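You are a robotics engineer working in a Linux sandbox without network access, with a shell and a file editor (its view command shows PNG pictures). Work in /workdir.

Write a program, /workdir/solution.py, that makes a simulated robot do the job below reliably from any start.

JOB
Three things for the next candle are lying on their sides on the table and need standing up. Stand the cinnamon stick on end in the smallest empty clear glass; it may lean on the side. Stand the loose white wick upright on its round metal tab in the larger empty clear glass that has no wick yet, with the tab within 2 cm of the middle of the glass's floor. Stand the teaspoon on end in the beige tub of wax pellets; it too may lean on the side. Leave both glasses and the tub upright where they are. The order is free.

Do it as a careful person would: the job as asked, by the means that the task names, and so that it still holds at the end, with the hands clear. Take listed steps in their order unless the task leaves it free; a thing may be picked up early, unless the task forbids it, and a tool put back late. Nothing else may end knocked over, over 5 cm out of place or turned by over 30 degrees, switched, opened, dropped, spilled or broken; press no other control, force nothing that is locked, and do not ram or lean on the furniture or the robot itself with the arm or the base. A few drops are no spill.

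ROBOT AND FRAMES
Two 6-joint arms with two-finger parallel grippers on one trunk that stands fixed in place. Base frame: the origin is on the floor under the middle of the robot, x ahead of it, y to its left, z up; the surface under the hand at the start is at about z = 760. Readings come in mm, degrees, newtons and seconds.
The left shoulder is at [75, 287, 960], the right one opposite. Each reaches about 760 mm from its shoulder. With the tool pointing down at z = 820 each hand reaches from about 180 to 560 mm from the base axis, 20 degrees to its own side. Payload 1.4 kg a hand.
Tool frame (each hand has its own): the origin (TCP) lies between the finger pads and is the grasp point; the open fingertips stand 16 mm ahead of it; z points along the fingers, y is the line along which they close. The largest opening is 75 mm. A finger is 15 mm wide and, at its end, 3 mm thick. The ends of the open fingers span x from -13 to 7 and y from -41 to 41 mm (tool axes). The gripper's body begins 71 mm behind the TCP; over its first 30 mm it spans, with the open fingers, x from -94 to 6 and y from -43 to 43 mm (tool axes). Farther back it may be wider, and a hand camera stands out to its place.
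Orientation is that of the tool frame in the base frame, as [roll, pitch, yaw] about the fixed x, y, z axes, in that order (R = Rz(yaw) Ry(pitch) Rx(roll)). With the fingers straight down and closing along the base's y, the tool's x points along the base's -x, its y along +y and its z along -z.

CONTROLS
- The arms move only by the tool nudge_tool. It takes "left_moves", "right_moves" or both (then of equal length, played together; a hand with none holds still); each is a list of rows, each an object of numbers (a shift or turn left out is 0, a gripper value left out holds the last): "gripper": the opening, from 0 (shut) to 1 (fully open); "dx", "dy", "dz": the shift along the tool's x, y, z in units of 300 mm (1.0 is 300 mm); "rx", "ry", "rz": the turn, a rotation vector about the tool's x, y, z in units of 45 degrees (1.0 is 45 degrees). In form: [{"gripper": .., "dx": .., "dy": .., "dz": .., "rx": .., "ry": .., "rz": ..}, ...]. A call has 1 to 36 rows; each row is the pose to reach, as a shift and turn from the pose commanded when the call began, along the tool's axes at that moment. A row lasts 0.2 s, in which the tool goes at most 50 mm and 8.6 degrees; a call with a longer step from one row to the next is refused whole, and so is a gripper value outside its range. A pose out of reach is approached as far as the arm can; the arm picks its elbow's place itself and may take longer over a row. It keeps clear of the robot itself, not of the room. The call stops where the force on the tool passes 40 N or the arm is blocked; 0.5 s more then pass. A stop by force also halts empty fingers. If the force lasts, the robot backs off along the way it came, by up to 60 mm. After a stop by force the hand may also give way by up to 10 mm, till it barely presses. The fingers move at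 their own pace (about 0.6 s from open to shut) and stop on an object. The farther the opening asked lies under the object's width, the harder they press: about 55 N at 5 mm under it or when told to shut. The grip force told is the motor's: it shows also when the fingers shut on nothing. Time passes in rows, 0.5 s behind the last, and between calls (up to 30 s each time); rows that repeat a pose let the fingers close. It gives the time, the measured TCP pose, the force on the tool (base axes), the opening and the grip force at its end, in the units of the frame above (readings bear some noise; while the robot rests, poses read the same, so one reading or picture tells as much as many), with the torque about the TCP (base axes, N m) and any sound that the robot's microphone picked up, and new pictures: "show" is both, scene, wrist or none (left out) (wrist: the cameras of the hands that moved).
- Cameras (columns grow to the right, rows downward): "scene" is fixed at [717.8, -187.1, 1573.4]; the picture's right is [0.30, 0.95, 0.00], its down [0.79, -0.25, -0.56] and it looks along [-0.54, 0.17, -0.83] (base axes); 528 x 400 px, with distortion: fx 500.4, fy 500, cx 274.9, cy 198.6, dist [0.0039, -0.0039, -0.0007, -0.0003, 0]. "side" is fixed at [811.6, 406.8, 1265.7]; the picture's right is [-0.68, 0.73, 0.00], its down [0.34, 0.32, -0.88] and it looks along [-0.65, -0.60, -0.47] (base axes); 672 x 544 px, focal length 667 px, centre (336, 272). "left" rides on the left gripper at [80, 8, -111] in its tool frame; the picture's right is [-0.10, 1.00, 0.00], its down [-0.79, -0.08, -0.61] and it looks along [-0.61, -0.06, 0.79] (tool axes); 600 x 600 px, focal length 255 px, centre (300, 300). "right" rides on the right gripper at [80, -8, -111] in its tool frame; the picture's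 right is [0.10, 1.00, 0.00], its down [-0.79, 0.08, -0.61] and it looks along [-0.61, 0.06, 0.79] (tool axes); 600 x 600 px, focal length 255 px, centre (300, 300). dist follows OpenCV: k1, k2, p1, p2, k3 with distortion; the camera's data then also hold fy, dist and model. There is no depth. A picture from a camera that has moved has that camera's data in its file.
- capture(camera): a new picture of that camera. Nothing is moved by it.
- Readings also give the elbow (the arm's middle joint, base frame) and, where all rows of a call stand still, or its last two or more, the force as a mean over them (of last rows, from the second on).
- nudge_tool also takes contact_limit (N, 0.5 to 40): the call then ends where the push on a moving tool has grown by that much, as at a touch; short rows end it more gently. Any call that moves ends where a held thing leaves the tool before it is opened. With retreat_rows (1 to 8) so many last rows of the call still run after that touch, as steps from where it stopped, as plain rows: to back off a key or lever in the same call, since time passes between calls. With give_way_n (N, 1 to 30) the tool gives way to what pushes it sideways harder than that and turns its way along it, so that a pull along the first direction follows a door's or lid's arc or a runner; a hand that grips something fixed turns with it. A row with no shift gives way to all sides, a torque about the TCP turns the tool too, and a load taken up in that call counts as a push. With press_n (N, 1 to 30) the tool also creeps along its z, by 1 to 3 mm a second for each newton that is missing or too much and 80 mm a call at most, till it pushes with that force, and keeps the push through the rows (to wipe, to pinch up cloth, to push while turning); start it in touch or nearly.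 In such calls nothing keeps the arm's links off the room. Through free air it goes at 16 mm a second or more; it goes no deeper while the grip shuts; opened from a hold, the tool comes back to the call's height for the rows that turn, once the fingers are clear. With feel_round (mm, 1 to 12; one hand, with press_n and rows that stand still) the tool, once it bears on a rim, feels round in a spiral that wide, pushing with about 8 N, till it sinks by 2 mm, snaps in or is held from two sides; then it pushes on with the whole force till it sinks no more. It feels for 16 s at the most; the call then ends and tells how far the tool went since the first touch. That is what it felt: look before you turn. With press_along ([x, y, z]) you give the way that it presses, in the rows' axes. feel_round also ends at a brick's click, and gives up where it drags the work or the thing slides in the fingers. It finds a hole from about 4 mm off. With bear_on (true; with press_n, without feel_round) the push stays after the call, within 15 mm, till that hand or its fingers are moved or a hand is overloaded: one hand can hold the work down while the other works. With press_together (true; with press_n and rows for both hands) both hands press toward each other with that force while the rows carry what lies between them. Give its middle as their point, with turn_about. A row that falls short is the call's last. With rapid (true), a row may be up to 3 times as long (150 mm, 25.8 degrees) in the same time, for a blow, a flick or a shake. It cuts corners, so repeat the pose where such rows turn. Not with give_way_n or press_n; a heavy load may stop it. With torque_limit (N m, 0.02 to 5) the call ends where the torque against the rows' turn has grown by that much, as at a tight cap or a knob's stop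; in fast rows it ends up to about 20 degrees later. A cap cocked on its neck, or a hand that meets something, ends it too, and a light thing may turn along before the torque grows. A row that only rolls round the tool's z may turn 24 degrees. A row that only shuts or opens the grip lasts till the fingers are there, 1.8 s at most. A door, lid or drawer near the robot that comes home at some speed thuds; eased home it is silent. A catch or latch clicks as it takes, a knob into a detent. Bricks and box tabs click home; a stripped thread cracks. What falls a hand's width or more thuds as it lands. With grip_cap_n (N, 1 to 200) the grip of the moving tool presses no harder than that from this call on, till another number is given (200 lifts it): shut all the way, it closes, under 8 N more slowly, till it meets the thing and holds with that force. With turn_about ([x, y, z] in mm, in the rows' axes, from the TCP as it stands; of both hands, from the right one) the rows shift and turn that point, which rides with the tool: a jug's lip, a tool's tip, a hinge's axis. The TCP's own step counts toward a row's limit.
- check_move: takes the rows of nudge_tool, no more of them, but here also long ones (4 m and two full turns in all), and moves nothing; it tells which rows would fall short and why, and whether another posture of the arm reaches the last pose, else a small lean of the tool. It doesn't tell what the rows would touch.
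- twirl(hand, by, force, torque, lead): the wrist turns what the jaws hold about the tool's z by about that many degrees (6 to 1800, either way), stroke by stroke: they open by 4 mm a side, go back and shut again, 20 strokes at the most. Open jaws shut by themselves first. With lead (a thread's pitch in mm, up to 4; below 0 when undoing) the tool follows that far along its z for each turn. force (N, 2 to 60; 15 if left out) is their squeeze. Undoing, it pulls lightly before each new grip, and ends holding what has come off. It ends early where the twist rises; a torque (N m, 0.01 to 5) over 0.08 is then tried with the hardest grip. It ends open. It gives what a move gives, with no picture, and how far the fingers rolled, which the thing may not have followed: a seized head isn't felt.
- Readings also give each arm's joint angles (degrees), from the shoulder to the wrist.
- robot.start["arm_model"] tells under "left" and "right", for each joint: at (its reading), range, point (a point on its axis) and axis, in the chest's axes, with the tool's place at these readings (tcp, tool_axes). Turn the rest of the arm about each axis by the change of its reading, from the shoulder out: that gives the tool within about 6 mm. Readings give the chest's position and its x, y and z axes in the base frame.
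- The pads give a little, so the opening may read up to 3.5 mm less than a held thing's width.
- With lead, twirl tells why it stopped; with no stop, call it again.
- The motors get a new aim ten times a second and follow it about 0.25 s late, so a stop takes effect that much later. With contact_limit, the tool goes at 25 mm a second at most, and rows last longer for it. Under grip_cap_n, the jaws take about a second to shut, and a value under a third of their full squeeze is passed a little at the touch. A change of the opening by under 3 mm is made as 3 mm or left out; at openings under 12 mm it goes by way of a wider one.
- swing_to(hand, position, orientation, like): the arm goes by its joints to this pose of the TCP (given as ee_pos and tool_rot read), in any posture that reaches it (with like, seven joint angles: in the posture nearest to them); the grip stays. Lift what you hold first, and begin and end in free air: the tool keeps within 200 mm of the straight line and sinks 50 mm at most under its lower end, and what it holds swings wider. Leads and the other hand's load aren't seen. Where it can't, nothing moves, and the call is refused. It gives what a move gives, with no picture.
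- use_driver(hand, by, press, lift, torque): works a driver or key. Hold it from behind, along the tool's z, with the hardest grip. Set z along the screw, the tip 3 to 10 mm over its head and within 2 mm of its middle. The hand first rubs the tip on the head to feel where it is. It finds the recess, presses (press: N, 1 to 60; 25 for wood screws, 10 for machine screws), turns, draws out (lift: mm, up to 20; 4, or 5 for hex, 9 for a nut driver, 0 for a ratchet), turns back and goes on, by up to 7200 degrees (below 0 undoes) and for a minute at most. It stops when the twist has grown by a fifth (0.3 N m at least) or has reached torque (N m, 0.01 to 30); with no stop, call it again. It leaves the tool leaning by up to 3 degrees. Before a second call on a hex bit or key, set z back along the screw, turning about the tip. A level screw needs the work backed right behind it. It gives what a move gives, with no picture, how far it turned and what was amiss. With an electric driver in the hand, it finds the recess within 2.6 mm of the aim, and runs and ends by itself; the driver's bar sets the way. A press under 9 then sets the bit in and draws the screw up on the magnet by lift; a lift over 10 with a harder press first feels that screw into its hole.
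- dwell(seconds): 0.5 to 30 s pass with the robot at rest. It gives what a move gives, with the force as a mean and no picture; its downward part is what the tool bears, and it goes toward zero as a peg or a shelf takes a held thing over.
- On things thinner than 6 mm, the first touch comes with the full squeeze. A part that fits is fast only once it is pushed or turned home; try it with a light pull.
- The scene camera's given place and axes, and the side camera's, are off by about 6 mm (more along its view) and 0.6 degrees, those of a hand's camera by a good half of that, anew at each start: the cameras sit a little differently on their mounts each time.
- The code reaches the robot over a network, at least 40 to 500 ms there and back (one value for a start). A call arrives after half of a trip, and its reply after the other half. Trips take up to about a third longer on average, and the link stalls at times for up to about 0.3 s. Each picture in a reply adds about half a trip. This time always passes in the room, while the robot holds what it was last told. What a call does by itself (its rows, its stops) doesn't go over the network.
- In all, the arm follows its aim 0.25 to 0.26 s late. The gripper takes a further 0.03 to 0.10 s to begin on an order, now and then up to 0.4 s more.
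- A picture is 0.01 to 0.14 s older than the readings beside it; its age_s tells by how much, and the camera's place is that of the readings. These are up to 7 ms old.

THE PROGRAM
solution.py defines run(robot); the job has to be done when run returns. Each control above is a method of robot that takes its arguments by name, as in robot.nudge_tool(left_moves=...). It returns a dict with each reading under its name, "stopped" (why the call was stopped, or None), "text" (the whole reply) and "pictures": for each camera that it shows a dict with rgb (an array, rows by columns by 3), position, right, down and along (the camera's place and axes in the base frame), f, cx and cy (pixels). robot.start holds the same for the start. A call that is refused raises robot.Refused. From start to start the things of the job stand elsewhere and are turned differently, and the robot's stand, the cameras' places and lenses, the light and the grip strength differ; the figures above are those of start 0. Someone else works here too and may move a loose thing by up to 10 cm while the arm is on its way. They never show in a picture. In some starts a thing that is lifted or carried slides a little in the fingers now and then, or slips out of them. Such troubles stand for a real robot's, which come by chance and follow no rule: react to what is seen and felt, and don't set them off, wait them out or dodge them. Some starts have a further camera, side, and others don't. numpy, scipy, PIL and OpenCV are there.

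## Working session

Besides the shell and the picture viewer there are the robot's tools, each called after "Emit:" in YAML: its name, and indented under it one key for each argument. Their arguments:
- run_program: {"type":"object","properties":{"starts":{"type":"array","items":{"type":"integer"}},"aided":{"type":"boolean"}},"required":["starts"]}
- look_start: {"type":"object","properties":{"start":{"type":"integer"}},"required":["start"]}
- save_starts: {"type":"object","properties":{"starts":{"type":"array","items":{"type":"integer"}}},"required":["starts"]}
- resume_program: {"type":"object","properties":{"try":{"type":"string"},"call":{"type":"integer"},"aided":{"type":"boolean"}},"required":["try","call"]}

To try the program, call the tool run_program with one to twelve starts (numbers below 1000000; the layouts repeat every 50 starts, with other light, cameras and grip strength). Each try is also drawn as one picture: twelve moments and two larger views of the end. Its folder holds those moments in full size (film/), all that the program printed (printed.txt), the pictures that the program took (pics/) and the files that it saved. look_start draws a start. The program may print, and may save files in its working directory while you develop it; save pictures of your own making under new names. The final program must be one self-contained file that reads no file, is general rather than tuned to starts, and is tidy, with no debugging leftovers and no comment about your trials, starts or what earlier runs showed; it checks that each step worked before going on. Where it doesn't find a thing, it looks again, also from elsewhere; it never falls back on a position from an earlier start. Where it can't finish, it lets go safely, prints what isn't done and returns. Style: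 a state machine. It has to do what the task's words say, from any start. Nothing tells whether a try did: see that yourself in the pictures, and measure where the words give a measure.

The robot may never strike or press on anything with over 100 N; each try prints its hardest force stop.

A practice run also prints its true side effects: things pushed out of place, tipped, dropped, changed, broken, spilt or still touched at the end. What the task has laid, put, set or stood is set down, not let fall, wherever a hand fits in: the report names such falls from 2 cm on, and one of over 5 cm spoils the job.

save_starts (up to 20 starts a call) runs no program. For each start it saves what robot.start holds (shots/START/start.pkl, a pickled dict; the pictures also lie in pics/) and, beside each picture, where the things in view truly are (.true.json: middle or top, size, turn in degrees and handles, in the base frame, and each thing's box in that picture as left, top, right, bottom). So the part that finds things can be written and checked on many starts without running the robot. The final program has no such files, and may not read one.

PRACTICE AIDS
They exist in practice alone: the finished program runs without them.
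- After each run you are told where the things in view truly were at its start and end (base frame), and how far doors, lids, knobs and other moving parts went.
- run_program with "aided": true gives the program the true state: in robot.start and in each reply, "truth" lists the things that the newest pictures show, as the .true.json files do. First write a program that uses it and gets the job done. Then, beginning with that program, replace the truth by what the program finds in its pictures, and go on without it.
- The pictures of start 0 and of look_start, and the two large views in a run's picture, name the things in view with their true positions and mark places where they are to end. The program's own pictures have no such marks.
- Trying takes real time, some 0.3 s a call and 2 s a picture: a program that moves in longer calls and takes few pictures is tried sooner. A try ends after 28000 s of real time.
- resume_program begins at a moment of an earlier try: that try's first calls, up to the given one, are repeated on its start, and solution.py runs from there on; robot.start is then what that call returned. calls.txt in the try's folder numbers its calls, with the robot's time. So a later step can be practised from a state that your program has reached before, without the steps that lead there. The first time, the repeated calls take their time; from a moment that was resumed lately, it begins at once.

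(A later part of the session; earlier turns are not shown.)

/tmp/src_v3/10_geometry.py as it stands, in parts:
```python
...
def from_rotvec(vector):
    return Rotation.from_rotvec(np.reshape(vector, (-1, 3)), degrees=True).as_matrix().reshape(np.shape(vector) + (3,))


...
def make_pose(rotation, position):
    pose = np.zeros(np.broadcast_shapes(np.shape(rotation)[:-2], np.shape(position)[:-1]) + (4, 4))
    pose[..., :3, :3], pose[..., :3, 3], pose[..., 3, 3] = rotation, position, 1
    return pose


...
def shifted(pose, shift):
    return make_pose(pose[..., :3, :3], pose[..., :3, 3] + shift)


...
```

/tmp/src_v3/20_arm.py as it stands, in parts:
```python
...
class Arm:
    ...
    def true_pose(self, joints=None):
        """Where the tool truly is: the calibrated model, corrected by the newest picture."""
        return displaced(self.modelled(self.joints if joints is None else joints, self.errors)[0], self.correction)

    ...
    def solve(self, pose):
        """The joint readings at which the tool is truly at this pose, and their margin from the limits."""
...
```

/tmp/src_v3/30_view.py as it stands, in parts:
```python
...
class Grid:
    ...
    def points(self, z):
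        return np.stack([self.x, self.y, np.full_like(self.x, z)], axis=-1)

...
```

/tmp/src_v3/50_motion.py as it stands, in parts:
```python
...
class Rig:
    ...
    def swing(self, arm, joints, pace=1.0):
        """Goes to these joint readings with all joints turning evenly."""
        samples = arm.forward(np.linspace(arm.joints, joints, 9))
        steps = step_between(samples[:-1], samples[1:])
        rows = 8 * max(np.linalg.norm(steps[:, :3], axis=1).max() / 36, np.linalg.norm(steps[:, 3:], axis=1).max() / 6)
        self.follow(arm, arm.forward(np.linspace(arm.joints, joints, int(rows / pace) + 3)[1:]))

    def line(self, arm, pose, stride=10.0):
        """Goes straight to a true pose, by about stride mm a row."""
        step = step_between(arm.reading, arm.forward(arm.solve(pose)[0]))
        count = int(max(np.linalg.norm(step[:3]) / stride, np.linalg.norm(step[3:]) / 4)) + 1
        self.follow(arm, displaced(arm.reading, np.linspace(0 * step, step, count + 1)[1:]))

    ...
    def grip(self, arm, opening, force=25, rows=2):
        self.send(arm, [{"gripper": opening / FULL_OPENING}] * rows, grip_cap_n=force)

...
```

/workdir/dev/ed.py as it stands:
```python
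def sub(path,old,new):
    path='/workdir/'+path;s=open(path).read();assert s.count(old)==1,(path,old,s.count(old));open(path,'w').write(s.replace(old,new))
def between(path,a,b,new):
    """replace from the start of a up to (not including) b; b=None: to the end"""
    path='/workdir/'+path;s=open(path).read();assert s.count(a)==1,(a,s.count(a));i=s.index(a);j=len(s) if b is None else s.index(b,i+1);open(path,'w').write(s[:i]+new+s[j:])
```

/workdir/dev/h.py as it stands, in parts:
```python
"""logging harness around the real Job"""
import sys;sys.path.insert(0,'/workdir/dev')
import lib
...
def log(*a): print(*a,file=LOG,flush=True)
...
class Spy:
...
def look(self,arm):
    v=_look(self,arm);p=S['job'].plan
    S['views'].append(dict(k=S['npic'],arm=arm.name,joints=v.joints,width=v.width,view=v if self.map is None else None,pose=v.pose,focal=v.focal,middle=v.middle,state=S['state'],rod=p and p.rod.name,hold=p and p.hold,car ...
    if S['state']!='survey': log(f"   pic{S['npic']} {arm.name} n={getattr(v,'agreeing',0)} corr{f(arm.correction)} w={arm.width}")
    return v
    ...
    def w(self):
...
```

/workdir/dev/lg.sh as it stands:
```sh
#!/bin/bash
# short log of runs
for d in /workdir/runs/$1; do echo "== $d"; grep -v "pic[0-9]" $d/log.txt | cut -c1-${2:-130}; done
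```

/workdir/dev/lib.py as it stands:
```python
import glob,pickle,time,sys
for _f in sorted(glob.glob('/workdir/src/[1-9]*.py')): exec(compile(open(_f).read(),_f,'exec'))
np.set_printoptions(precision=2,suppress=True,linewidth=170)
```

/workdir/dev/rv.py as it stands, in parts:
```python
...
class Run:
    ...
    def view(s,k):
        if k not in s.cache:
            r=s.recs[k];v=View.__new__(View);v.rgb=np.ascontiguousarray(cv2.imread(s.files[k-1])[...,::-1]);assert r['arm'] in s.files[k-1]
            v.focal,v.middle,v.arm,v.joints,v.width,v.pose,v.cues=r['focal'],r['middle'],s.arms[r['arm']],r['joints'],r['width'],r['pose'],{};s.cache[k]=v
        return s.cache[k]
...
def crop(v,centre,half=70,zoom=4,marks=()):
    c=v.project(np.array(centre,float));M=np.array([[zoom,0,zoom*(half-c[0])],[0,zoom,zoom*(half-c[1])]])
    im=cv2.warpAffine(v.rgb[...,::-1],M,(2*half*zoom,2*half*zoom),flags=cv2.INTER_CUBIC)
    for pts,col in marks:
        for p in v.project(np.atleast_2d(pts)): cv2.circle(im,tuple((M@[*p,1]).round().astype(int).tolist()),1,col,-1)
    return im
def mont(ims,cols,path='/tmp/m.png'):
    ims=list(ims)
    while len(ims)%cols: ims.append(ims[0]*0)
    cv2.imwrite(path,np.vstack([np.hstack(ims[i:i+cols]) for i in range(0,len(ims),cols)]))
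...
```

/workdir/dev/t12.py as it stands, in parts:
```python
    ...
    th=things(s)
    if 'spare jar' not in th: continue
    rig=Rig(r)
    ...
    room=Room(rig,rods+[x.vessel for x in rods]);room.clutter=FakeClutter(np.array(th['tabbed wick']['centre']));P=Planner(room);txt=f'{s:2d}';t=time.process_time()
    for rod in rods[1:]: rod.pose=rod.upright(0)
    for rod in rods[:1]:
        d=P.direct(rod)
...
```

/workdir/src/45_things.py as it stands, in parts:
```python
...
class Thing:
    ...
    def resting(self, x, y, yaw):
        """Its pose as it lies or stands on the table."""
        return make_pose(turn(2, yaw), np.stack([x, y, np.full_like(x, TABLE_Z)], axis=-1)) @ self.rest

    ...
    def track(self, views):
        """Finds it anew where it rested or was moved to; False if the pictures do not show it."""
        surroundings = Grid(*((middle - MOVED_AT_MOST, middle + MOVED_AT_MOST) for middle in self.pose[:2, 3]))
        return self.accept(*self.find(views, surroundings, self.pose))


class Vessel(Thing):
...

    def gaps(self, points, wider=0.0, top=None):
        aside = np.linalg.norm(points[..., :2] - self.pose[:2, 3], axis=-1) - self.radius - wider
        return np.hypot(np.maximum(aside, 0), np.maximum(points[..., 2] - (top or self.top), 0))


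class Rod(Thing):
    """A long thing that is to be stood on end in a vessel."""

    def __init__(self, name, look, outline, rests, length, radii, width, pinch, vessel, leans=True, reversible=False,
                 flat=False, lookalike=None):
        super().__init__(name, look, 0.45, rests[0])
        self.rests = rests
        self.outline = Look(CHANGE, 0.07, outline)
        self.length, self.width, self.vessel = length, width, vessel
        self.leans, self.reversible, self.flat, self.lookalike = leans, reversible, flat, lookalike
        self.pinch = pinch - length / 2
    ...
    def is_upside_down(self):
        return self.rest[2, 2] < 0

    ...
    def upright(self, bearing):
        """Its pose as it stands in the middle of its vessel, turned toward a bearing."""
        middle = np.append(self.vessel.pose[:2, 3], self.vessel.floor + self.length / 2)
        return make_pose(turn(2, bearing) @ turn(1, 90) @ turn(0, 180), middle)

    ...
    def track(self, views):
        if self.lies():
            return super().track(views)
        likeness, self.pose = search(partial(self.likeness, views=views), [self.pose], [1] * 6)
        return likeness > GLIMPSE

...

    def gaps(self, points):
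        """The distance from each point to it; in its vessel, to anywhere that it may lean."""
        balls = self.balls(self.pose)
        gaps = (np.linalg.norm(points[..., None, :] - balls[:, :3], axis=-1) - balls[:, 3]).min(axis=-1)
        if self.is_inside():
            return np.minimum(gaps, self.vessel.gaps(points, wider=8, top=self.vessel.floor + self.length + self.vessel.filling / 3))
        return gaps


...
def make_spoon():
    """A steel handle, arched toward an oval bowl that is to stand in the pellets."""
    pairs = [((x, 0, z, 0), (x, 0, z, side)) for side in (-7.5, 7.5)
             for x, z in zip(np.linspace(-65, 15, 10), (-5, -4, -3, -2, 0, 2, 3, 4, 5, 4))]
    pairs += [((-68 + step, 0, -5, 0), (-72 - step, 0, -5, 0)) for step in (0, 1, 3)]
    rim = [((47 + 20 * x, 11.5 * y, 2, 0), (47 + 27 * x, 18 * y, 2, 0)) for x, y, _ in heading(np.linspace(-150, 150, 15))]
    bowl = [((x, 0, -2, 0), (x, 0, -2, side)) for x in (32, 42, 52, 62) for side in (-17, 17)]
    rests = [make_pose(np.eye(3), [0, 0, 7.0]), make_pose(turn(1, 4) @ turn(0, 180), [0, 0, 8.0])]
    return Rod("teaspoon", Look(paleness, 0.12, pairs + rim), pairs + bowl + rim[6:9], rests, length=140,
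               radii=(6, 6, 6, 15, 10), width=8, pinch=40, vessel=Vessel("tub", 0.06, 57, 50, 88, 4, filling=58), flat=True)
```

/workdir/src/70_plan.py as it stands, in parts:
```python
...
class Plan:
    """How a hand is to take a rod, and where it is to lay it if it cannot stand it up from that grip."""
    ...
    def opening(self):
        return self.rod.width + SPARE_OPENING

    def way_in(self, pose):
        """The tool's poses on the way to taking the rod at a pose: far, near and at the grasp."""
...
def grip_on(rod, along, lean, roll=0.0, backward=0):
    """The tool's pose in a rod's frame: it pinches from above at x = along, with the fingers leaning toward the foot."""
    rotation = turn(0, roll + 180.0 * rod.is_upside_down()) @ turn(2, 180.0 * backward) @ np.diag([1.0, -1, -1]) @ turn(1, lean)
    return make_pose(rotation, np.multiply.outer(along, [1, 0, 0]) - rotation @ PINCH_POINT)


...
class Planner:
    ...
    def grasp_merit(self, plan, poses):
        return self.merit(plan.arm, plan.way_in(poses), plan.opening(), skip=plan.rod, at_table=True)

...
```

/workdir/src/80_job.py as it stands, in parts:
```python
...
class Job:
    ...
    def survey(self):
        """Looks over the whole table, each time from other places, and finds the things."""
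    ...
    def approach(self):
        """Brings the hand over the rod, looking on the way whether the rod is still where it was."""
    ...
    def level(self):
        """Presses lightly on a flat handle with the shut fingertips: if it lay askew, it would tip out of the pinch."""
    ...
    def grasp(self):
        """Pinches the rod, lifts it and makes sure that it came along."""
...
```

```bash
cd /workdir; python3 - <<'EOF'
import sys;sys.path.insert(0,'/workdir/dev')
from ed import *
T='src/45_things.py'
between(T,"    def gaps(self, points, wider=0.0, top=None):","\n\nclass Rod",'''    def gaps(self, points):
        """The distance from each point to it; its mouth counts as a shallow funnel."""
        return cylinder_gaps(points, self.pose[:2, 3], self.radius, self.top, hollow=0.4)
''')
sub(T,'''            return np.minimum(gaps, self.vessel.gaps(points, wider=8, top=self.vessel.floor + self.length + self.vessel.filling / 3))
''','''            top = self.vessel.floor + self.length + self.vessel.filling / 3
            return np.minimum(gaps, cylinder_gaps(points, self.vessel.pose[:2, 3], self.vessel.radius + 8, top))
''')
open('/workdir/src/10_geometry.py','a').write('''

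def cylinder_gaps(points, middle, radius, top, hollow=0.0):
    """The distance from each point to an upright cylinder whose top sinks inward by the slope hollow."""
    aside = np.linalg.norm(points[..., :2] - middle, axis=-1) - radius
    return np.hypot(np.maximum(aside, 0), np.maximum(points[..., 2] - top - hollow * np.minimum(aside, 0), 0))
''')
s=open('/workdir/dev/t12.py').read()
s=s.replace("    for rod in rods[1:]: rod.pose=rod.upright(0)\n    for rod in rods[:1]:","    if len(sys.argv)>4: rods[0].rest=rods[0].rests[1];rods[0].pose=rods[0].resting(*th['teaspoon']['centre'][:2],th['teaspoon']['yaw'])\n    for rod in rods[1:]+rods[:1]:").replace("if 'spare jar' not in th: continue","if 'spare jar' not in th: th['spare jar']={'centre':[660,-100,800]}")
open('/workdir/dev/t12.py','w').write(s)
EOF
cd dev; (python3 t12.py 0 25 41 > /tmp/p20.txt & python3 t12.py 25 50 41 > /tmp/p42.txt; wait); paste /tmp/p20.txt /tmp/p42.txt | expand -t 80
```

```text
 0 | r( -25, -70,  -0) r 20 | r 10 | l(  35,  -4,  50) l 20 13s                 25 | r 20 | l 20 | l 20 1s
 1 | l 20 | l(  -5,  10,  45) r 20 | l( -16,   9, -33) l 20 13s                 26 | l 20 | l(  -5, -15,  45) r 20 | l 30 6s
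 2 | l 30 | l 30 | l(  -2,   8, -41) l 20 8s                                    27 | l 20 | l 20 | l 20 1s
 3 | r 25 | r(  -5,  10,  30) r 20 | l 10 7s                                    28 | r( -25, -70,  -0) r 20 | r 10 | r(  29, -20, -56) r 20 14s
 4 | r( -25,   5, -15) l 20 | r( -30, -15, -30) l 20 | l( -17, -12, -20) l 20 26s                                                                               29 | r(  -9,-110,   5) r 20 | r(  20, -15,  45) r 20 | r 20 15s
 5 | l 20 | l 30 | l 20 1s                                                      30 | r(   3,   4,  15) l 20 | r( -30, -15, -30) l 20 | l 20 14s
 6 | l( -32, -18,  70) l 20 | l( -30, -15, -30) l 20 | l(   7,   3, -63) l 20 19s                                                                               31 | l(  -4,  -8,  36) r 20 | l 20 | l(  -6,  -1, -65) l 20 10s
 7 | l 20 | r(  -5, -15, -30) l 15 | l 20 4s                                    32 | r 20 | r(  -5,  10,  45) r 20 | l 10 3s
 8 | l(  -9,  14,  41) l 20 | r 10 | l( -10,  -1, -46) l 20 15s                 33 | l(  10,  -2, -16) l 20 | l 30 | l(  -4,   3, -35) l 20 14s
 9 | l(  -9,  61, -18) l 20 | r(  20,  10,  45) r 20 | l(  25,  -5,  58) l 20 19s                                                                               34 | r( -18, -67,  18) r 20 | l(  20,  10,  45) r 20 | l(   3,   8, -48) l 20 22s
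10 | l 20 | r(  20,  10,  45) r 20 | l 20 9s                                    35 | l 20 | l(  -5,  10,  45) r 20 | l(  -9,  -2,  31) l 20 13s
11 | l 20 | l( -30, -15, -30) l 20 | l 20 9s                                    36 | l 15 | r( -30, -15, -30) l 20 | l( -17,  11, -53) l 20 12s
12 | r( -25,  55, -15) l 20 | r 10 | l 10 9s                                    37 | l 15 | l 30 | l 20 1s
13 | l( -25,   5, -15) l 20 | r(  20, -15,  45) r 20 | l 20 16s                 38 | r 20 | l(  -5, -15, -30) l 20 | l 20 10s
14 | l 30 | l(  20,  10,  45) r 20 | l 20 10s                                   39 | l(  11,  70,  -8) l 20 | l( -30, -15, -30) l 20 | l 20 17s
15 | l 20 | l 20 | l 20 1s                                                      40 | r 15 | r(  20,  10,  45) r 20 | l 20 11s
16 | l 30 | r(  20, -15,  45) r 20 | l 20 9s                                    41 | l 20 | l 20 | l 20 0s
17 | l 20 | l(  -5,  10,  45) r 20 | l(   4,   0,  71) l 20 13s                 42 | r( -25, -70,  15) r 20 | r 10 | l(   4,   2, -18) l 20 16s
18 | r 20 | r(  20,  10,  45) r 20 | l(   4,  -3, -39) l 20 16s                 43 | l(  23, -23, -37) r 20 | r(  20,  10,  45) r 20 | l(   8,  -9,  95) l 20 23s
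19 | l 20 | l 30 | l 15 1s                                                      44 | l 20 | r( -30, -15, -30) l 15 | r 20 8s
20 | l 20 | l 20 | l 20 1s                                                      45 | r 20 | r(  20,  10,  45) r 20 | l(   1,  -1, -44) l 20 14s
21 | l 20 | r(  -5, -15,  30) r 20 | l 20 8s                                    46 | l(  10,  45,  68) l 20 | r(  20, -40,  30) r 20 | l( -19,  -9, -21) l 20 20s
22 | l(   4,  41, -50) r 20 | r( -30, -15, -30) l 20 | l(  11,  21, -51) l 20 22s                                                                               47 | l 20 | l 30 | l(   8,   9, -29) l 20 8s
23 | r 20 | l(  20,  10,  45) r 20 | l(  17,   8,  25) l 20 16s                 48 | r 20 | r 10 | l 20 1s
24 | l( -10,  -4,  35) r 20 | l 20 | l 20 6s                                    49 | l 20 | l(  20, -40,  45) r 20 | l 30 8s
```

```bash
cd /workdir; sed -i 's/width=8, pinch=40/width=8, pinch=41/' src/45_things.py
cat > dev/e12.py <<'EOF'
"""roll the spoon on purpose, then level and lift it again"""
import sys;sys.path.insert(0,'/workdir/dev')
from h import *
import h
def tr(): return S['truth'].get('teaspoon')
def run(robot):
    spy=Spy(robot);w=S['truth'].get('tabbed wick');S['wick0']=w and w['centre'];S['job']=job=Job(spy)
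    job.survey();mem('end');rig=job.rig;rod=job.rods[2];out=[]
    for i in range(10):
        best=None
        for arm,lean in product(rig.arms,range(-25,26,5)):
            p=Plan(arm,rod,grip_on(rod,rod.pinch,lean));m=job.planner.grasp_merit(p,rod.pose[None])[0]
            if m>0 and (best is None or min(m,5)-abs(lean-20)/3>best[0]): best=min(m,5)-abs(lean-20)/3,p,lean
        if best is None: out.append('noplan');break
        _,plan,lean=best;job.plan=plan;arm=plan.arm;stage='';tag=f"L{lean} r{tr()['tilt']}{' UD' if rod.is_upside_down() else ''}"
        log('TRIAL',tag)
        try:
            stage='approach';nxt=job.approach();rod.tries=0
            if nxt==job.choose: out.append(tag+' moved');continue
            if nxt==job.level: job.level();tag+=f" >{tr()['tilt']}"
            stage='lift';grasp=plan.way_in(rod.pose)[2];job.grasp()
            tag+=f" w{arm.width} ^{tr()['tilt']}";stage='swing';j0=arm.joints.copy();j1=np.clip(j0+[0,-10,-15,-15,0,0],JOINT_LOW+5,JOINT_HIGH-5)
            rig.swing(arm,j1);rig.swing(arm,j0);tag+=f" ^{tr()['tilt']} w{arm.width}";stage='down'
            rod.pose=grasp@plan.hold
            roll=(20,-20)[i%2];drop=(8,8,8,25)[i%4]
            T=shifted(make_pose(from_rotvec(roll*rod.pose[:3,0])@grasp[:3,:3],grasp[:3,3]),drop*UP)
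            if arm.solve(T)[1]<1: T=shifted(grasp,30*UP)
            rig.line(arm,shifted(grasp,30*UP));rig.line(arm,T);plan.hold=None;rig.grip(arm,plan.opening(),rows=4);tag+=' ok'
            rig.line(arm,shifted(grasp,LIFT*UP))
        except Mishap as e:
            tag+=f' FAIL {stage} {str(e)[:40]}';plan.hold=None
            try: T=arm.true_pose();rig.line(arm,shifted(T,max(0,900-T[2,3])*UP))
            except Mishap: pass
        out.append(tag);log('RESULT',tag)
        if not rod.track([rig.look(arm)]) or (tr()['tilt']>90)!=rod.is_upside_down() or 'FAIL' in tag:
            rod.tries=0;job.survey();out[-1]+=' S'
            if not rod.seen: out.append('lost');break
    print('\n'.join(out))
    for r in S['views']:
        v=r.pop('view')
        if v: r['pose']=v.pose
    pickle.dump(dict(views=S['views'],GI=S['GI'],arms=job.rig.arms,start=robot.start),open('dev.pkl','wb'))
EOF
echo 'import sys;sys.path.insert(0,"/workdir/dev")
from e12 import run' > solution.py; python3 -c "
import os;os.chdir('/tmp');import sys;sys.path.insert(0,'/workdir/dev');import e12"
```

```text
(no output)
```

Emit:
run_program:
  starts: [25,27,38,37,41]
  aided: true

```text
start 25: the program ran to its end; ended at 909 s after 497 calls; force stops 0; side effects: none; picture: runs/021_start25/film.png
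truly, at the start (base frame, mm): cinnamon stick middle [347.0, 73.0, 765.0], turned -62.0 degrees; votive glass top [539.0, 45.0, 767.0], turned 70.0 degrees; tabbed wick middle [410.0, 10.0, 765.0], turned -90.0 degrees; middle of the spare jar's floor top [555.0, -89.0, 767.0], turned 42.0 degrees; teaspoon middle [341.0, 286.0, 767.0], turned -81.0 degrees; wax pellet tub middle [530.0, 210.0, 804.0], turned -90.0 degrees; spare jar middle [555.0, -89.0, 801.0], turned 42.0 degrees; votive glass middle [539.0, 45.0, 791.0], turned 70.0 degrees; rosewood chopstick middle [652.0, 216.0, 843.0], turned 77.0 degrees; rose petal middle [579.0, 304.0, 763.0], turned 8.0 degrees; right table drawer middle [492.0, 150.0, 648.0], slid to 0.0 (shut 0.0, open 320.0); rose petal middle [594.0, 317.0, 763.0], turned 6.0 degrees; rose petal middle [612.0, 299.0, 763.0], turned 11.0 degrees; amber candle jar middle [659.0, 193.0, 817.0], turned -90.0 degrees; rose petal middle [621.0, 304.0, 763.0], turned -80.0 degrees
truly, at the end (base frame, mm): cinnamon stick middle [347.0, 73.0, 765.0], turned -62.0 degrees; votive glass top [539.0, 45.0, 767.0], turned 70.0 degrees; tabbed wick middle [410.0, 10.0, 765.0], turned -90.0 degrees; middle of the spare jar's floor top [555.0, -89.0, 767.0], turned 42.0 degrees; teaspoon middle [337.0, 275.0, 767.0], turned -74.0 degrees; wax tub top [530.0, 210.0, 764.0], turned -90.0 degrees; wax pellet tub middle [530.0, 210.0, 804.0], turned -90.0 degrees; rose petal middle [579.0, 304.0, 763.0], turned 8.0 degrees; rose petal middle [594.0, 317.0, 763.0], turned 6.0 degrees; rose petal middle [607.0, 314.0, 762.0], turned -170.0 degrees; rose petal middle [612.0, 299.0, 763.0], turned 11.0 degrees; rose petal middle [615.0, 291.0, 763.0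], turned -119.0 degrees; rose petal middle [615.0, 313.0, 762.0], turned -54.0 degrees; rose petal middle [621.0, 304.0, 763.0], turned -80.0 degrees; rose petal middle [637.0, 298.0, 763.0], turned -57.0 degrees; right table drawer middle [492.0, 150.0, 648.0], slid to 0.0 (shut 0.0, open 320.0)
truly, parts that move: right table drawer slides from 0 (shut) to 320 (open) mm: 0 at the start, 0 to 0 on the way, 0 at the end
L20 r0 >0 w7.1 ^2 ^3 w7.1 ok
L20 r0 >5 w7.0 ^3 ^5 w7.0 ok
L20 r13 >5 w7.1 ^2 ^4 w7.1 ok
L20 r18 >5 w7.3 ^5 ^7 w7.3 ok
L20 r13 >5 w7.1 ^2 ^5 w7.1 ok
L20 r13 >5 w7.1 ^4 ^6 w7.1 ok
L20 r13 >5 w7.1 ^2 ^3 w7.1 ok
L20 r18 >5 w7.3 ^4 ^7 w7.3 ok
L20 r13 >5 w7.1 ^4 ^6 w7.1 ok
L20 r13 >5 w6.8 ^14 ^12 w6.8 ok

start 27: the program ran to its end; ended at 766 s after 475 calls; force stops 0; side effects: none; picture: runs/021_start27/film.png
truly, at the start (base frame, mm): cinnamon stick middle [380.0, 90.0, 765.0], turned -90.0 degrees; votive glass top [557.0, 61.0, 767.0], turned 143.0 degrees; tabbed wick middle [410.0, 10.0, 765.0], turned -90.0 degrees; middle of the spare jar's floor top [586.0, -56.0, 767.0], turned 68.0 degrees; teaspoon middle [357.0, 260.0, 767.0], turned -91.0 degrees; wax pellet tub middle [530.0, 210.0, 804.0], turned -90.0 degrees; votive glass middle [557.0, 61.0, 791.0], turned 143.0 degrees; spare jar middle [586.0, -56.0, 801.0], turned 68.0 degrees; rosewood chopstick middle [652.0, 216.0, 843.0], turned 77.0 degrees; rose petal middle [579.0, 304.0, 763.0], turned 8.0 degrees; right table drawer middle [492.0, 150.0, 648.0], slid to 0.0 (shut 0.0, open 320.0); rose petal middle [594.0, 317.0, 763.0], turned 6.0 degrees; rose petal middle [615.0, 291.0, 763.0], turned -119.0 degrees; rose petal middle [612.0, 299.0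, 763.0], turned 11.0 degrees; amber candle jar middle [659.0, 193.0, 817.0], turned -90.0 degrees; rose petal middle [621.0, 304.0, 763.0], turned -80.0 degrees
truly, at the end (base frame, mm): cinnamon stick middle [380.0, 90.0, 765.0], turned -90.0 degrees; votive glass top [557.0, 61.0, 767.0], turned 143.0 degrees; tabbed wick middle [410.0, 10.0, 765.0], turned -90.0 degrees; middle of the spare jar's floor top [586.0, -56.0, 767.0], turned 68.0 degrees; teaspoon middle [338.0, 151.0, 768.0], turned -81.0 degrees; wax tub top [530.0, 210.0, 764.0], turned -90.0 degrees; wax pellet tub middle [530.0, 210.0, 804.0], turned -90.0 degrees; votive glass middle [557.0, 61.0, 791.0], turned 143.0 degrees; right table drawer middle [492.0, 150.0, 648.0], slid to 0.0 (shut 0.0, open 320.0); rose petal middle [579.0, 304.0, 763.0], turned 8.0 degrees; rosewood chopstick middle [652.0, 216.0, 843.0], turned 77.0 degrees; rose petal middle [594.0, 317.0, 763.0], turned 6.0 degrees; rose petal middle [615.0, 291.0, 763.0], turned -119.0 degrees; rose petal middle [612.0, 299.0, 763.0], turned 11.0 degrees; rose petal middle [621.0, 304.0, 763.0], turned -80.0 degrees; amber candle jar middle [659.0, 193.0, 817.0], turned -90.0 degrees
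truly, parts that move: right table drawer slides from 0 (shut) to 320 (open) mm: 0 at the start, 0 to 0 on the way, 0 at the end
L20 r0 >5 w7.1 ^4 ^7 w7.1 ok
L20 r18 >5 w7.1 ^4 ^7 w7.1 ok
L20 r13 >5 w7.1 ^5 ^7 w7.1 ok
L20 r18 >5 w7.1 ^6 ^8 w7.1 ok
L20 r0 >5 w7.3 ^5 ^7 w7.3 ok
L20 r18 >5 w7.3 ^6 ^8 w7.3 ok
L20 r13 >5 w7.1 ^3 ^5 w7.1 ok
L20 r13 >5 w7.3 ^5 ^8 w7.3 ok S
L20 r176 UD moved
L20 r176 UD w7.7 ^174 ^172 w7.7 ok

start 38: the program ran to its end; ended at 755 s after 442 calls; force stops 0; side effects: none; picture: runs/021_start38/film.png
truly, at the start (base frame, mm): cinnamon stick middle [310.0, 48.0, 765.0], turned -62.0 degrees; votive glass top [528.0, -35.0, 767.0], turned -103.0 degrees; tabbed wick middle [360.0, -40.0, 765.0], turned -90.0 degrees; middle of the spare jar's floor top [601.0, -153.0, 767.0], turned 55.0 degrees; teaspoon middle [263.0, 244.0, 767.0], turned 85.0 degrees; wax pellet tub middle [475.0, 182.0, 804.0], turned 90.0 degrees; rosewood chopstick middle [602.0, 166.0, 843.0], turned 77.0 degrees; votive glass middle [528.0, -35.0, 791.0], turned -103.0 degrees; rose petal middle [529.0, 254.0, 763.0], turned 8.0 degrees; rose petal middle [544.0, 268.0, 763.0], turned 6.0 degrees; rose petal middle [562.0, 249.0, 763.0], turned 11.0 degrees; rose petal middle [571.0, 255.0, 763.0], turned -80.0 degrees; amber candle jar middle [609.0, 143.0, 817.0], turned -90.0 degrees; right table drawer middle [442.0, 100.0, 648.0], slid to 0.0 (shut 0.0, open 320.0); rose petal middle [587.0, 248.0, 763.0], turned -57.0 degrees; spare jar middle [601.0, -153.0, 801.0], turned 55.0 degrees
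truly, at the end (base frame, mm): cinnamon stick middle [310.0, 48.0, 765.0], turned -62.0 degrees; votive glass top [528.0, -35.0, 767.0], turned -103.0 degrees; tabbed wick middle [360.0, -40.0, 765.0], turned -90.0 degrees; middle of the spare jar's floor top [601.0, -153.0, 767.0], turned 55.0 degrees; teaspoon middle [285.0, 282.0, 768.0], turned 91.0 degrees; wax pellet tub middle [475.0, 182.0, 804.0], turned 90.0 degrees; rose petal middle [529.0, 254.0, 763.0], turned 8.0 degrees; rose petal middle [544.0, 268.0, 763.0], turned 6.0 degrees; rose petal middle [562.0, 249.0, 763.0], turned 11.0 degrees; rose petal middle [571.0, 255.0, 763.0], turned -80.0 degrees; right table drawer middle [442.0, 100.0, 648.0], slid to 0.0 (shut 0.0, open 320.0); rose petal middle [587.0, 248.0, 763.0], turned -57.0 degrees; rosewood chopstick middle [602.0, 166.0, 843.0], turned 77.0 degrees; amber candle jar middle [609.0, 143.0, 817.0], turned -90.0 degrees; spare jar middle [601.0, -153.0, 801.0], turned 55.0 degrees; rose petal middle [624.0, 341.0, 763.0], turned -102.0 degrees
truly, parts that move: right table drawer slides from 0 (shut) to 320 (open) mm: 0 at the start, 0 to 0 on the way, 0 at the end
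L20 r0 >0 w7.0 ^1 ^4 w7.0 ok
L20 r13 >0 w7.5 ^1 ^3 w7.5 ok
L20 r18 >5 w7.0 ^3 ^5 w7.0 ok
L20 r13 >0 w7.5 ^1 ^3 w7.3 ok S
L20 r176 UD w7.5 ^175 ^174 w7.5 ok
L20 r176 UD w7.5 ^176 ^174 w7.5 ok
L20 r176 UD w7.5 ^175 ^174 w7.5 ok
L20 r176 UD w7.5 ^176 ^174 w7.5 ok
L20 r176 UD w7.5 ^175 ^174 w7.5 ok
L20 r176 UD w7.8 ^176 ^175 w7.8 ok

start 37: the program ran to its end; ended at 325 s after 161 calls; force stops 0; side effects: spoon on the floor; picture: runs/021_start37/film.png
truly, at the start (base frame, mm): cinnamon stick middle [338.0, 124.0, 765.0], turned 29.0 degrees; votive glass top [477.0, 83.0, 767.0], turned -156.0 degrees; tabbed wick middle [360.0, 10.0, 765.0], turned -90.0 degrees; middle of the spare jar's floor top [496.0, -136.0, 767.0], turned 179.0 degrees; teaspoon middle [257.0, 247.0, 767.0], turned -91.0 degrees; wax pellet tub middle [480.0, 210.0, 804.0], turned -90.0 degrees; votive glass middle [477.0, 83.0, 791.0], turned -156.0 degrees; spare jar middle [496.0, -136.0, 801.0], turned 179.0 degrees; rosewood chopstick middle [602.0, 216.0, 843.0], turned 77.0 degrees; rose petal middle [529.0, 304.0, 763.0], turned 8.0 degrees; rose petal middle [544.0, 318.0, 763.0], turned 6.0 degrees; rose petal middle [562.0, 299.0, 763.0], turned 11.0 degrees; amber candle jar middle [609.0, 193.0, 817.0], turned -90.0 degrees; rose petal middle [587.0, 298.0, 763.0], turned -57.0 degrees; rose bud middle [651.0, 274.0, 765.0], turned -79.0 degrees; rose bud middle [656.0, 285.0, 766.0], turned 105.0 degrees
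truly, at the end (base frame, mm): cinnamon stick middle [338.0, 124.0, 765.0], turned 29.0 degrees; votive glass top [477.0, 83.0, 767.0], turned -156.0 degrees; tabbed wick middle [360.0, 10.0, 765.0], turned -90.0 degrees; middle of the spare jar's floor top [496.0, -136.0, 767.0], turned 179.0 degrees; teaspoon middle [213.0, 424.0, 7.0], turned 51.0 degrees; wax tub top [480.0, 210.0, 764.0], turned -90.0 degrees; wax pellet tub middle [480.0, 210.0, 804.0], turned -90.0 degrees; rosewood chopstick middle [602.0, 216.0, 843.0], turned 77.0 degrees; rose petal middle [529.0, 304.0, 763.0], turned 8.0 degrees; spare jar middle [496.0, -136.0, 801.0], turned 179.0 degrees; rose petal middle [544.0, 318.0, 763.0], turned 6.0 degrees; rose petal middle [557.0, 314.0, 762.0], turned -170.0 degrees; rose petal middle [562.0, 299.0, 763.0], turned 11.0 degrees; rose petal middle [565.0, 291.0, 763.0], turned -119.0 degrees; rose petal middle [565.0, 313.0, 762.0], turned -54.0 degrees; rose petal middle [571.0, 305.0, 763.0], turned -80.0 degrees
L20 r0 >0 w7.0 ^3 ^6 w7.0 ok
L20 r13 >5 w7.0 ^14 ^13 w7.0 FAIL down the left arm stopped in row 8 (left hand S
lost

start 41: the program ran to its end; ended at 867 s after 477 calls; force stops 0; side effects: none; picture: runs/021_start41/film.png
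truly, at the start (base frame, mm): cinnamon stick middle [380.0, 90.0, 765.0], turned -90.0 degrees; tabbed wick middle [410.0, 10.0, 765.0], turned -90.0 degrees; middle of the spare jar's floor top [667.0, -57.0, 767.0], turned 5.0 degrees; teaspoon middle [420.0, 278.0, 767.0], turned -67.0 degrees; wax pellet tub middle [530.0, 210.0, 804.0], turned -90.0 degrees; rose petal middle [579.0, 304.0, 763.0], turned 8.0 degrees; rosewood chopstick middle [652.0, 216.0, 843.0], turned 77.0 degrees; rose petal middle [594.0, 317.0, 763.0], turned 6.0 degrees; rose petal middle [612.0, 299.0, 763.0], turned 11.0 degrees; votive glass middle [587.0, 43.0, 791.0], turned 20.0 degrees; rose petal middle [621.0, 304.0, 763.0], turned -80.0 degrees; amber candle jar middle [659.0, 193.0, 817.0], turned -90.0 degrees; right table drawer middle [492.0, 150.0, 648.0], slid to 0.0 (shut 0.0, open 320.0); rose petal middle [637.0, 298.0, 763.0], turned -57.0 degrees; rose petal middle [671.0, 257.0, 762.0], turned 7.0 degrees; rose bud middle [701.0, 274.0, 765.0], turned -79.0 degrees
truly, at the end (base frame, mm): cinnamon stick middle [380.0, 90.0, 765.0], turned -90.0 degrees; votive glass top [587.0, 43.0, 767.0], turned 20.0 degrees; tabbed wick middle [410.0, 10.0, 765.0], turned -90.0 degrees; middle of the spare jar's floor top [667.0, -57.0, 767.0], turned 5.0 degrees; teaspoon middle [424.0, 331.0, 767.0], turned -60.0 degrees; wax tub top [530.0, 210.0, 764.0], turned -90.0 degrees; wax pellet tub middle [530.0, 210.0, 804.0], turned -90.0 degrees; rose petal middle [579.0, 304.0, 763.0], turned 8.0 degrees; rose petal middle [594.0, 317.0, 763.0], turned 6.0 degrees; rose petal middle [607.0, 314.0, 762.0], turned -170.0 degrees; rose petal middle [615.0, 313.0, 762.0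], turned -54.0 degrees; rose petal middle [612.0, 299.0, 763.0], turned 11.0 degrees; rose petal middle [615.0, 291.0, 763.0], turned -119.0 degrees; rose petal middle [621.0, 304.0, 763.0], turned -80.0 degrees; rose petal middle [637.0, 298.0, 763.0], turned -57.0 degrees; rose petal middle [674.0, 391.0, 763.0], turned -102.0 degrees
truly, parts that move: right table drawer slides from 0 (shut) to 320 (open) mm: 0 at the start, 0 to 0 on the way, 0 at the end
L20 r0 >5 w7.2 ^4 ^6 w7.2 ok
L20 r3 >5 w7.0 ^5 ^7 w7.0 ok
L20 r0 >0 w7.2 ^1 ^7 w7.2 ok
L20 r13 >5 w7.0 ^5 ^7 w7.0 ok
L20 r13 >5 w7.0 ^5 ^7 w7.0 ok
L20 r0 >5 w7.0 ^4 ^7 w7.0 ok
L20 r18 >5 w7.0 ^11 ^11 w7.0 ok
L20 r13 >5 FAIL lift the left arm stopped in row 7 (left hand S
L20 r13 moved
L20 r18 >5 w7.2 ^2 ^5 w7.2 ok
```

```bash
cd /workdir
grep -h "mem end" runs/021*/log.txt; grep -h -B6 "MOVED wax" runs/013_start32/log.txt | cut -c1-150; echo; bash dev/lg.sh 013_start34 | grep -E "^[0-9]+s|REJ" | awk '{printf "%s %s %s %s|", $1,$2,$4,$5}'; echo; grep -h -B12 "left the tool" runs/012_start33/log.txt runs/012_start31/log.txt | cut -c1-150; grep -h "touch" runs/021_start25/log.txt | head -8
```

```text
   mem end peak 373 now 257
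   mem end peak 368 now 254
   mem end peak 314 now 256
   mem end peak 375 now 255
   mem end peak 359 now 254
   pic73 right n=370 corr[0.8 -1.5 0.0 0.0 -0.1 -0.1] w=27.9
   tub 0.45 [631.4 106.6 760.0] err[1.3 -1.7]
   hand 0.87 step [-0.1 -0.6 1.6] err[-1.9 -1.0 -1.8] tilt 1.6 yaw 158 | true 89 160.0 [840.0, 979.0]
   !!SLID [43.3 2.0 13.5] hold [46.9 0.0 17.0] w 7.9 t 664.6 z 862.0 tilt 89
   touch -2.5 [23.4 21.3 19.5 17.9 15.4 13.0 12.7 12.0 11.8 10.8 8.3 5.4 3.6 3.2 1.4 0.9 -0.2 -2.5] miss [0.8 -0.5]
685s c365 r20m release 
   !!MOVED wax pellet tub [630.0, 110.0, 804.0] -> [624.0, 111.0, 804.0] -90.0 -91.0 between 687.3 689.7

0s c0 survey |90s c38 choose |90s c38 approach cinnamon|132s c44 grasp |163s c63 lay |182s c74 choose |182s c74 approach cinnamon|197s c80 grasp |219s c91 carry |229s c94 align |small gl REJ [578.6|235s c98 carry |246s c102 align |262s c113 lower |289s c130 release |298s c133 inspect |298s c134 choose |298s c134 approach wick|324s c141 grasp |354s c159 lay |380s c174 choose |380s c174 approach wick|400s c181 grasp |432s c199 carry |445s c203 align |463s c215 lower |488s c230 release |497s c233 inspect |501s c236 choose |501s c236 approach teaspoon|527s c243 grasp |550s c256 lay |574s c270 choose |574s c270 approach teaspoon|590s c276 grasp |620s c293 carry |632s c297 align |641s c302 lower |679s c325 release |689s c328 inspect |689s c329 choose |689s c329 finish |
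393s c207 r11m carry 
   pic37 right n=318 corr[0.6 0.7 0.6 0.2 -0.2 0.1] w=44.3
403s c211 r11m align 
   pic38 right n=309 corr[0.5 0.9 0.6 0.1 -0.3 0.0] w=44.3
   tub 0.45 [480.0 230.1 760.0] err[0.2 -1.7]
   hand 0.81 step [0.2 -1.3 -0.4] err[-1.5 -1.6 -1.5] tilt 0.6 yaw -57 | true 91 20.0 [877.0, 1017.0]
410s c216 r11m lower 
   pic39 right n=317 corr[0.5 0.9 0.8 0.1 -0.2 -0.0] w=44.3
   tub 0.42 [480.5 230.1 760.0] err[0.6 -1.7]
   hand 0.71 step [-0.3 0.9 1.2] err[-0.3 -1.2 -1.5] tilt 1.4 yaw 138 | true 91 45.0 [838.0, 979.0]
   !!SLID [45.9 -0.8 13.5] hold [46.7 -0.0 18.6] w 7.9 t 423.1 z 850.0 tilt 89
   !!SLID [31.0 -2.1 27.5] hold [46.7 -0.0 18.6] w 0.0 t 430.0 z 846.0 tilt 84
   MISHAP the left arm stopped in row 3 (left hand): the held thing left the tool; the commanded pose is now the measured one
--
292s c146 r8m align 
   pic29 right n=406 corr[-0.4 -0.6 -0.2 0.0 -0.0 -0.1] w=44.0
   larger g 0.56 [500.9 -149.1 760.0] err[1.4 -1.8]
   hand 0.48 step [-3.1 -1.2 -4.2] err[-3.1 0.1 0.7] tilt 4.2 yaw -60 | true 0 -17.0 [872.0, 993.0]
304s c155 r9m lower 
   pic30 right n=339 corr[-0.4 -0.8 -0.3 0.0 0.0 -0.0] w=44.0
   larger g 0.57 [500.8 -149.0 760.0] err[1.3 -1.7]
   hand 0.78 step [-1.1 1.6 3.7] err[-1.1 -1.7 1.4] tilt 3.6 yaw 119 | true 4 -17.0 [779.0, 900.0]
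   touch 12.8 steps 4 miss [0.4 -0.1 12.8 -0.5 -0.4 -0.0]
   MISHAP the wick did not get down in the larger glass
323s c169 r9m recover 
   !!SLID [82.9 1.1 70.7] hold [37.0 -0.0 32.0] w 0.0 t 325.0 z 822.0 tilt 32
   MISHAP the left arm stopped in row 6 (left hand): the held thing left the tool; the commanded pose is now the measured one
   touch 4.5 [19.8 19.1 18.7 17.3 14.9 10.5 8.1 5.7 5.0 4.8 4.7 4.5 4.7] miss [1.9 -1.5]
   touch -0.7 [7.8 5.7 2.8 -0.4 -0.5 -0.7 -0.7 -0.6] miss [-0.3 -1.0]
   touch 5.0 [21.5 20.1 16.6 14.4 11.5 9.6 7.2 5.5 5.2 5.1 5.0 5.1] miss [0.7 -0.8]
   touch -0.6 [8.8 7.0 4.2 1.9 -0.6 -0.7 -0.8 -0.6 -0.5] miss [0.8 0.0]
   touch 4.5 [21.8 20.4 16.9 15.0 11.9 8.8 5.9 4.9 4.7 4.7 4.5 4.6] miss [-0.4 -1.4]
   touch -0.7 [8.1 6.2 4.6 1.4 -0.4 -0.6 -0.6 -0.7 -0.6] miss [2.2 0.3]
   touch 4.9 [22.1 19.4 17.3 14.0 11.8 9.1 7.3 5.6 5.4 5.2 4.9 5.1] miss [1.7 -1.3]
   touch -0.4 [8.1 6.4 2.5 0.7 -0.2 -0.3 -0.4 -0.4 -0.4] miss [1.4 0.5]
```

```bash
cd /workdir; tail -32 runs/013_start32/log.txt | cut -c1-160; ls runs/013_start32/film; rm -f /tmp/m.png; cd dev; python3 - <<'EOF'
from rv import *
R=Run('013_start32');ks=sorted(R.recs)[-4:]
mont([crop(R.view(k),np.append(R.recs[k]['known']['tub'][:2,3],850),half=130,zoom=3) for k in ks],2)
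EOF
```

```text
   inside 0.77 n2 err[0.9 -1.5 1.4] tilt 0.1 yaw -169 | true 0 -120.0 [767.0, 887.0]
   wick 0.77 [535.1 -245.4 828.4] err[0.9 -1.5 1.4] tilt 0.1 yaw -169 | true 0 -120.0 [767.0, 887.0]
603s c311 r16m choose 
603s c311 r16m approach teaspoon left lean 10 bearing 310.0
   pic69 left n=132 corr[-0.5 -1.4 -0.7 0.1 -0.1 -0.0] w=29.0
   teaspoon 0.87 [501.5 205.8 767.0] err[0.5 1.0 0.0] tilt 90.0 yaw 92 | true 0 91.0 [760.0, 774.0]
   pic70 left n=104 corr[-0.9 -0.6 -0.8 0.1 -0.1 -0.1] w=29.0
   teaspoon 0.90 [501.8 205.5 767.0] err[0.8 0.7 0.0] tilt 90.0 yaw 92 | true 0 91.0 [760.0, 774.0]
616s c318 r16m grasp 
   touch -0.4 [7.5 5.2 2.7 0.1 -0.3 -0.4 -0.4 -0.3] miss [0.4 -1.0]
   in hand [44.8 -0.3 19.8] hold [46.7 0.0 19.0] w 7.9 t 633.8 z 856.0 tilt 1
636s c331 r17m carry 
   pic71 right n=377 corr[0.3 -0.6 -0.4 0.0 -0.1 -0.0] w=27.9
646s c335 r17m align 
   pic72 right n=395 corr[0.7 -1.5 0.2 0.1 -0.1 -0.1] w=27.9
   tub 0.46 [631.3 107.1 760.0] err[1.1 -1.2]
   hand 0.75 step [0.3 -1.5 -1.4] err[-2.0 -2.3 -2.9] tilt 1.6 yaw -24 | true 91 -36.0 [880.0, 1019.0]
653s c341 r17m lower 
   pic73 right n=370 corr[0.8 -1.5 0.0 0.0 -0.1 -0.1] w=27.9
   tub 0.45 [631.4 106.6 760.0] err[1.3 -1.7]
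   hand 0.87 step [-0.1 -0.6 1.6] err[-1.9 -1.0 -1.8] tilt 1.6 yaw 158 | true 89 160.0 [840.0, 979.0]
   !!SLID [43.3 2.0 13.5] hold [46.9 0.0 17.0] w 7.9 t 664.6 z 862.0 tilt 89
   touch -2.5 [23.4 21.3 19.5 17.9 15.4 13.0 12.7 12.0 11.8 10.8 8.3 5.4 3.6 3.2 1.4 0.9 -0.2 -2.5] miss [0.8 -0.5]
685s c365 r20m release 
   !!MOVED wax pellet tub [630.0, 110.0, 804.0] -> [624.0, 111.0, 804.0] -90.0 -91.0 between 687.3 689.7
694s c368 r21m inspect 
   pic74 right n=373 corr[0.4 -1.0 -0.0 0.0 -0.1 -0.1] w=27.9
   inside 0.86 n1 err[1.2 -2.2 -3.9] tilt 2.9 yaw 147 | true 83 160.0 [774.0, 914.0]
   teaspoon 0.86 [632.3 106.1 840.1] err[1.2 -2.2 -3.9] tilt 2.9 yaw 147 | true 83 160.0 [774.0, 914.0]
694s c369 r22m choose 
694s c369 r22m finish 
cpu 128 MB 975
00_0s.png
01_27s.png
02_57s.png
03_112s.png
04_140s.png
05_176s.png
06_210s.png
07_262s.png
08_353s.png
09_462s.png
10_570s.png
11_701s.png
```

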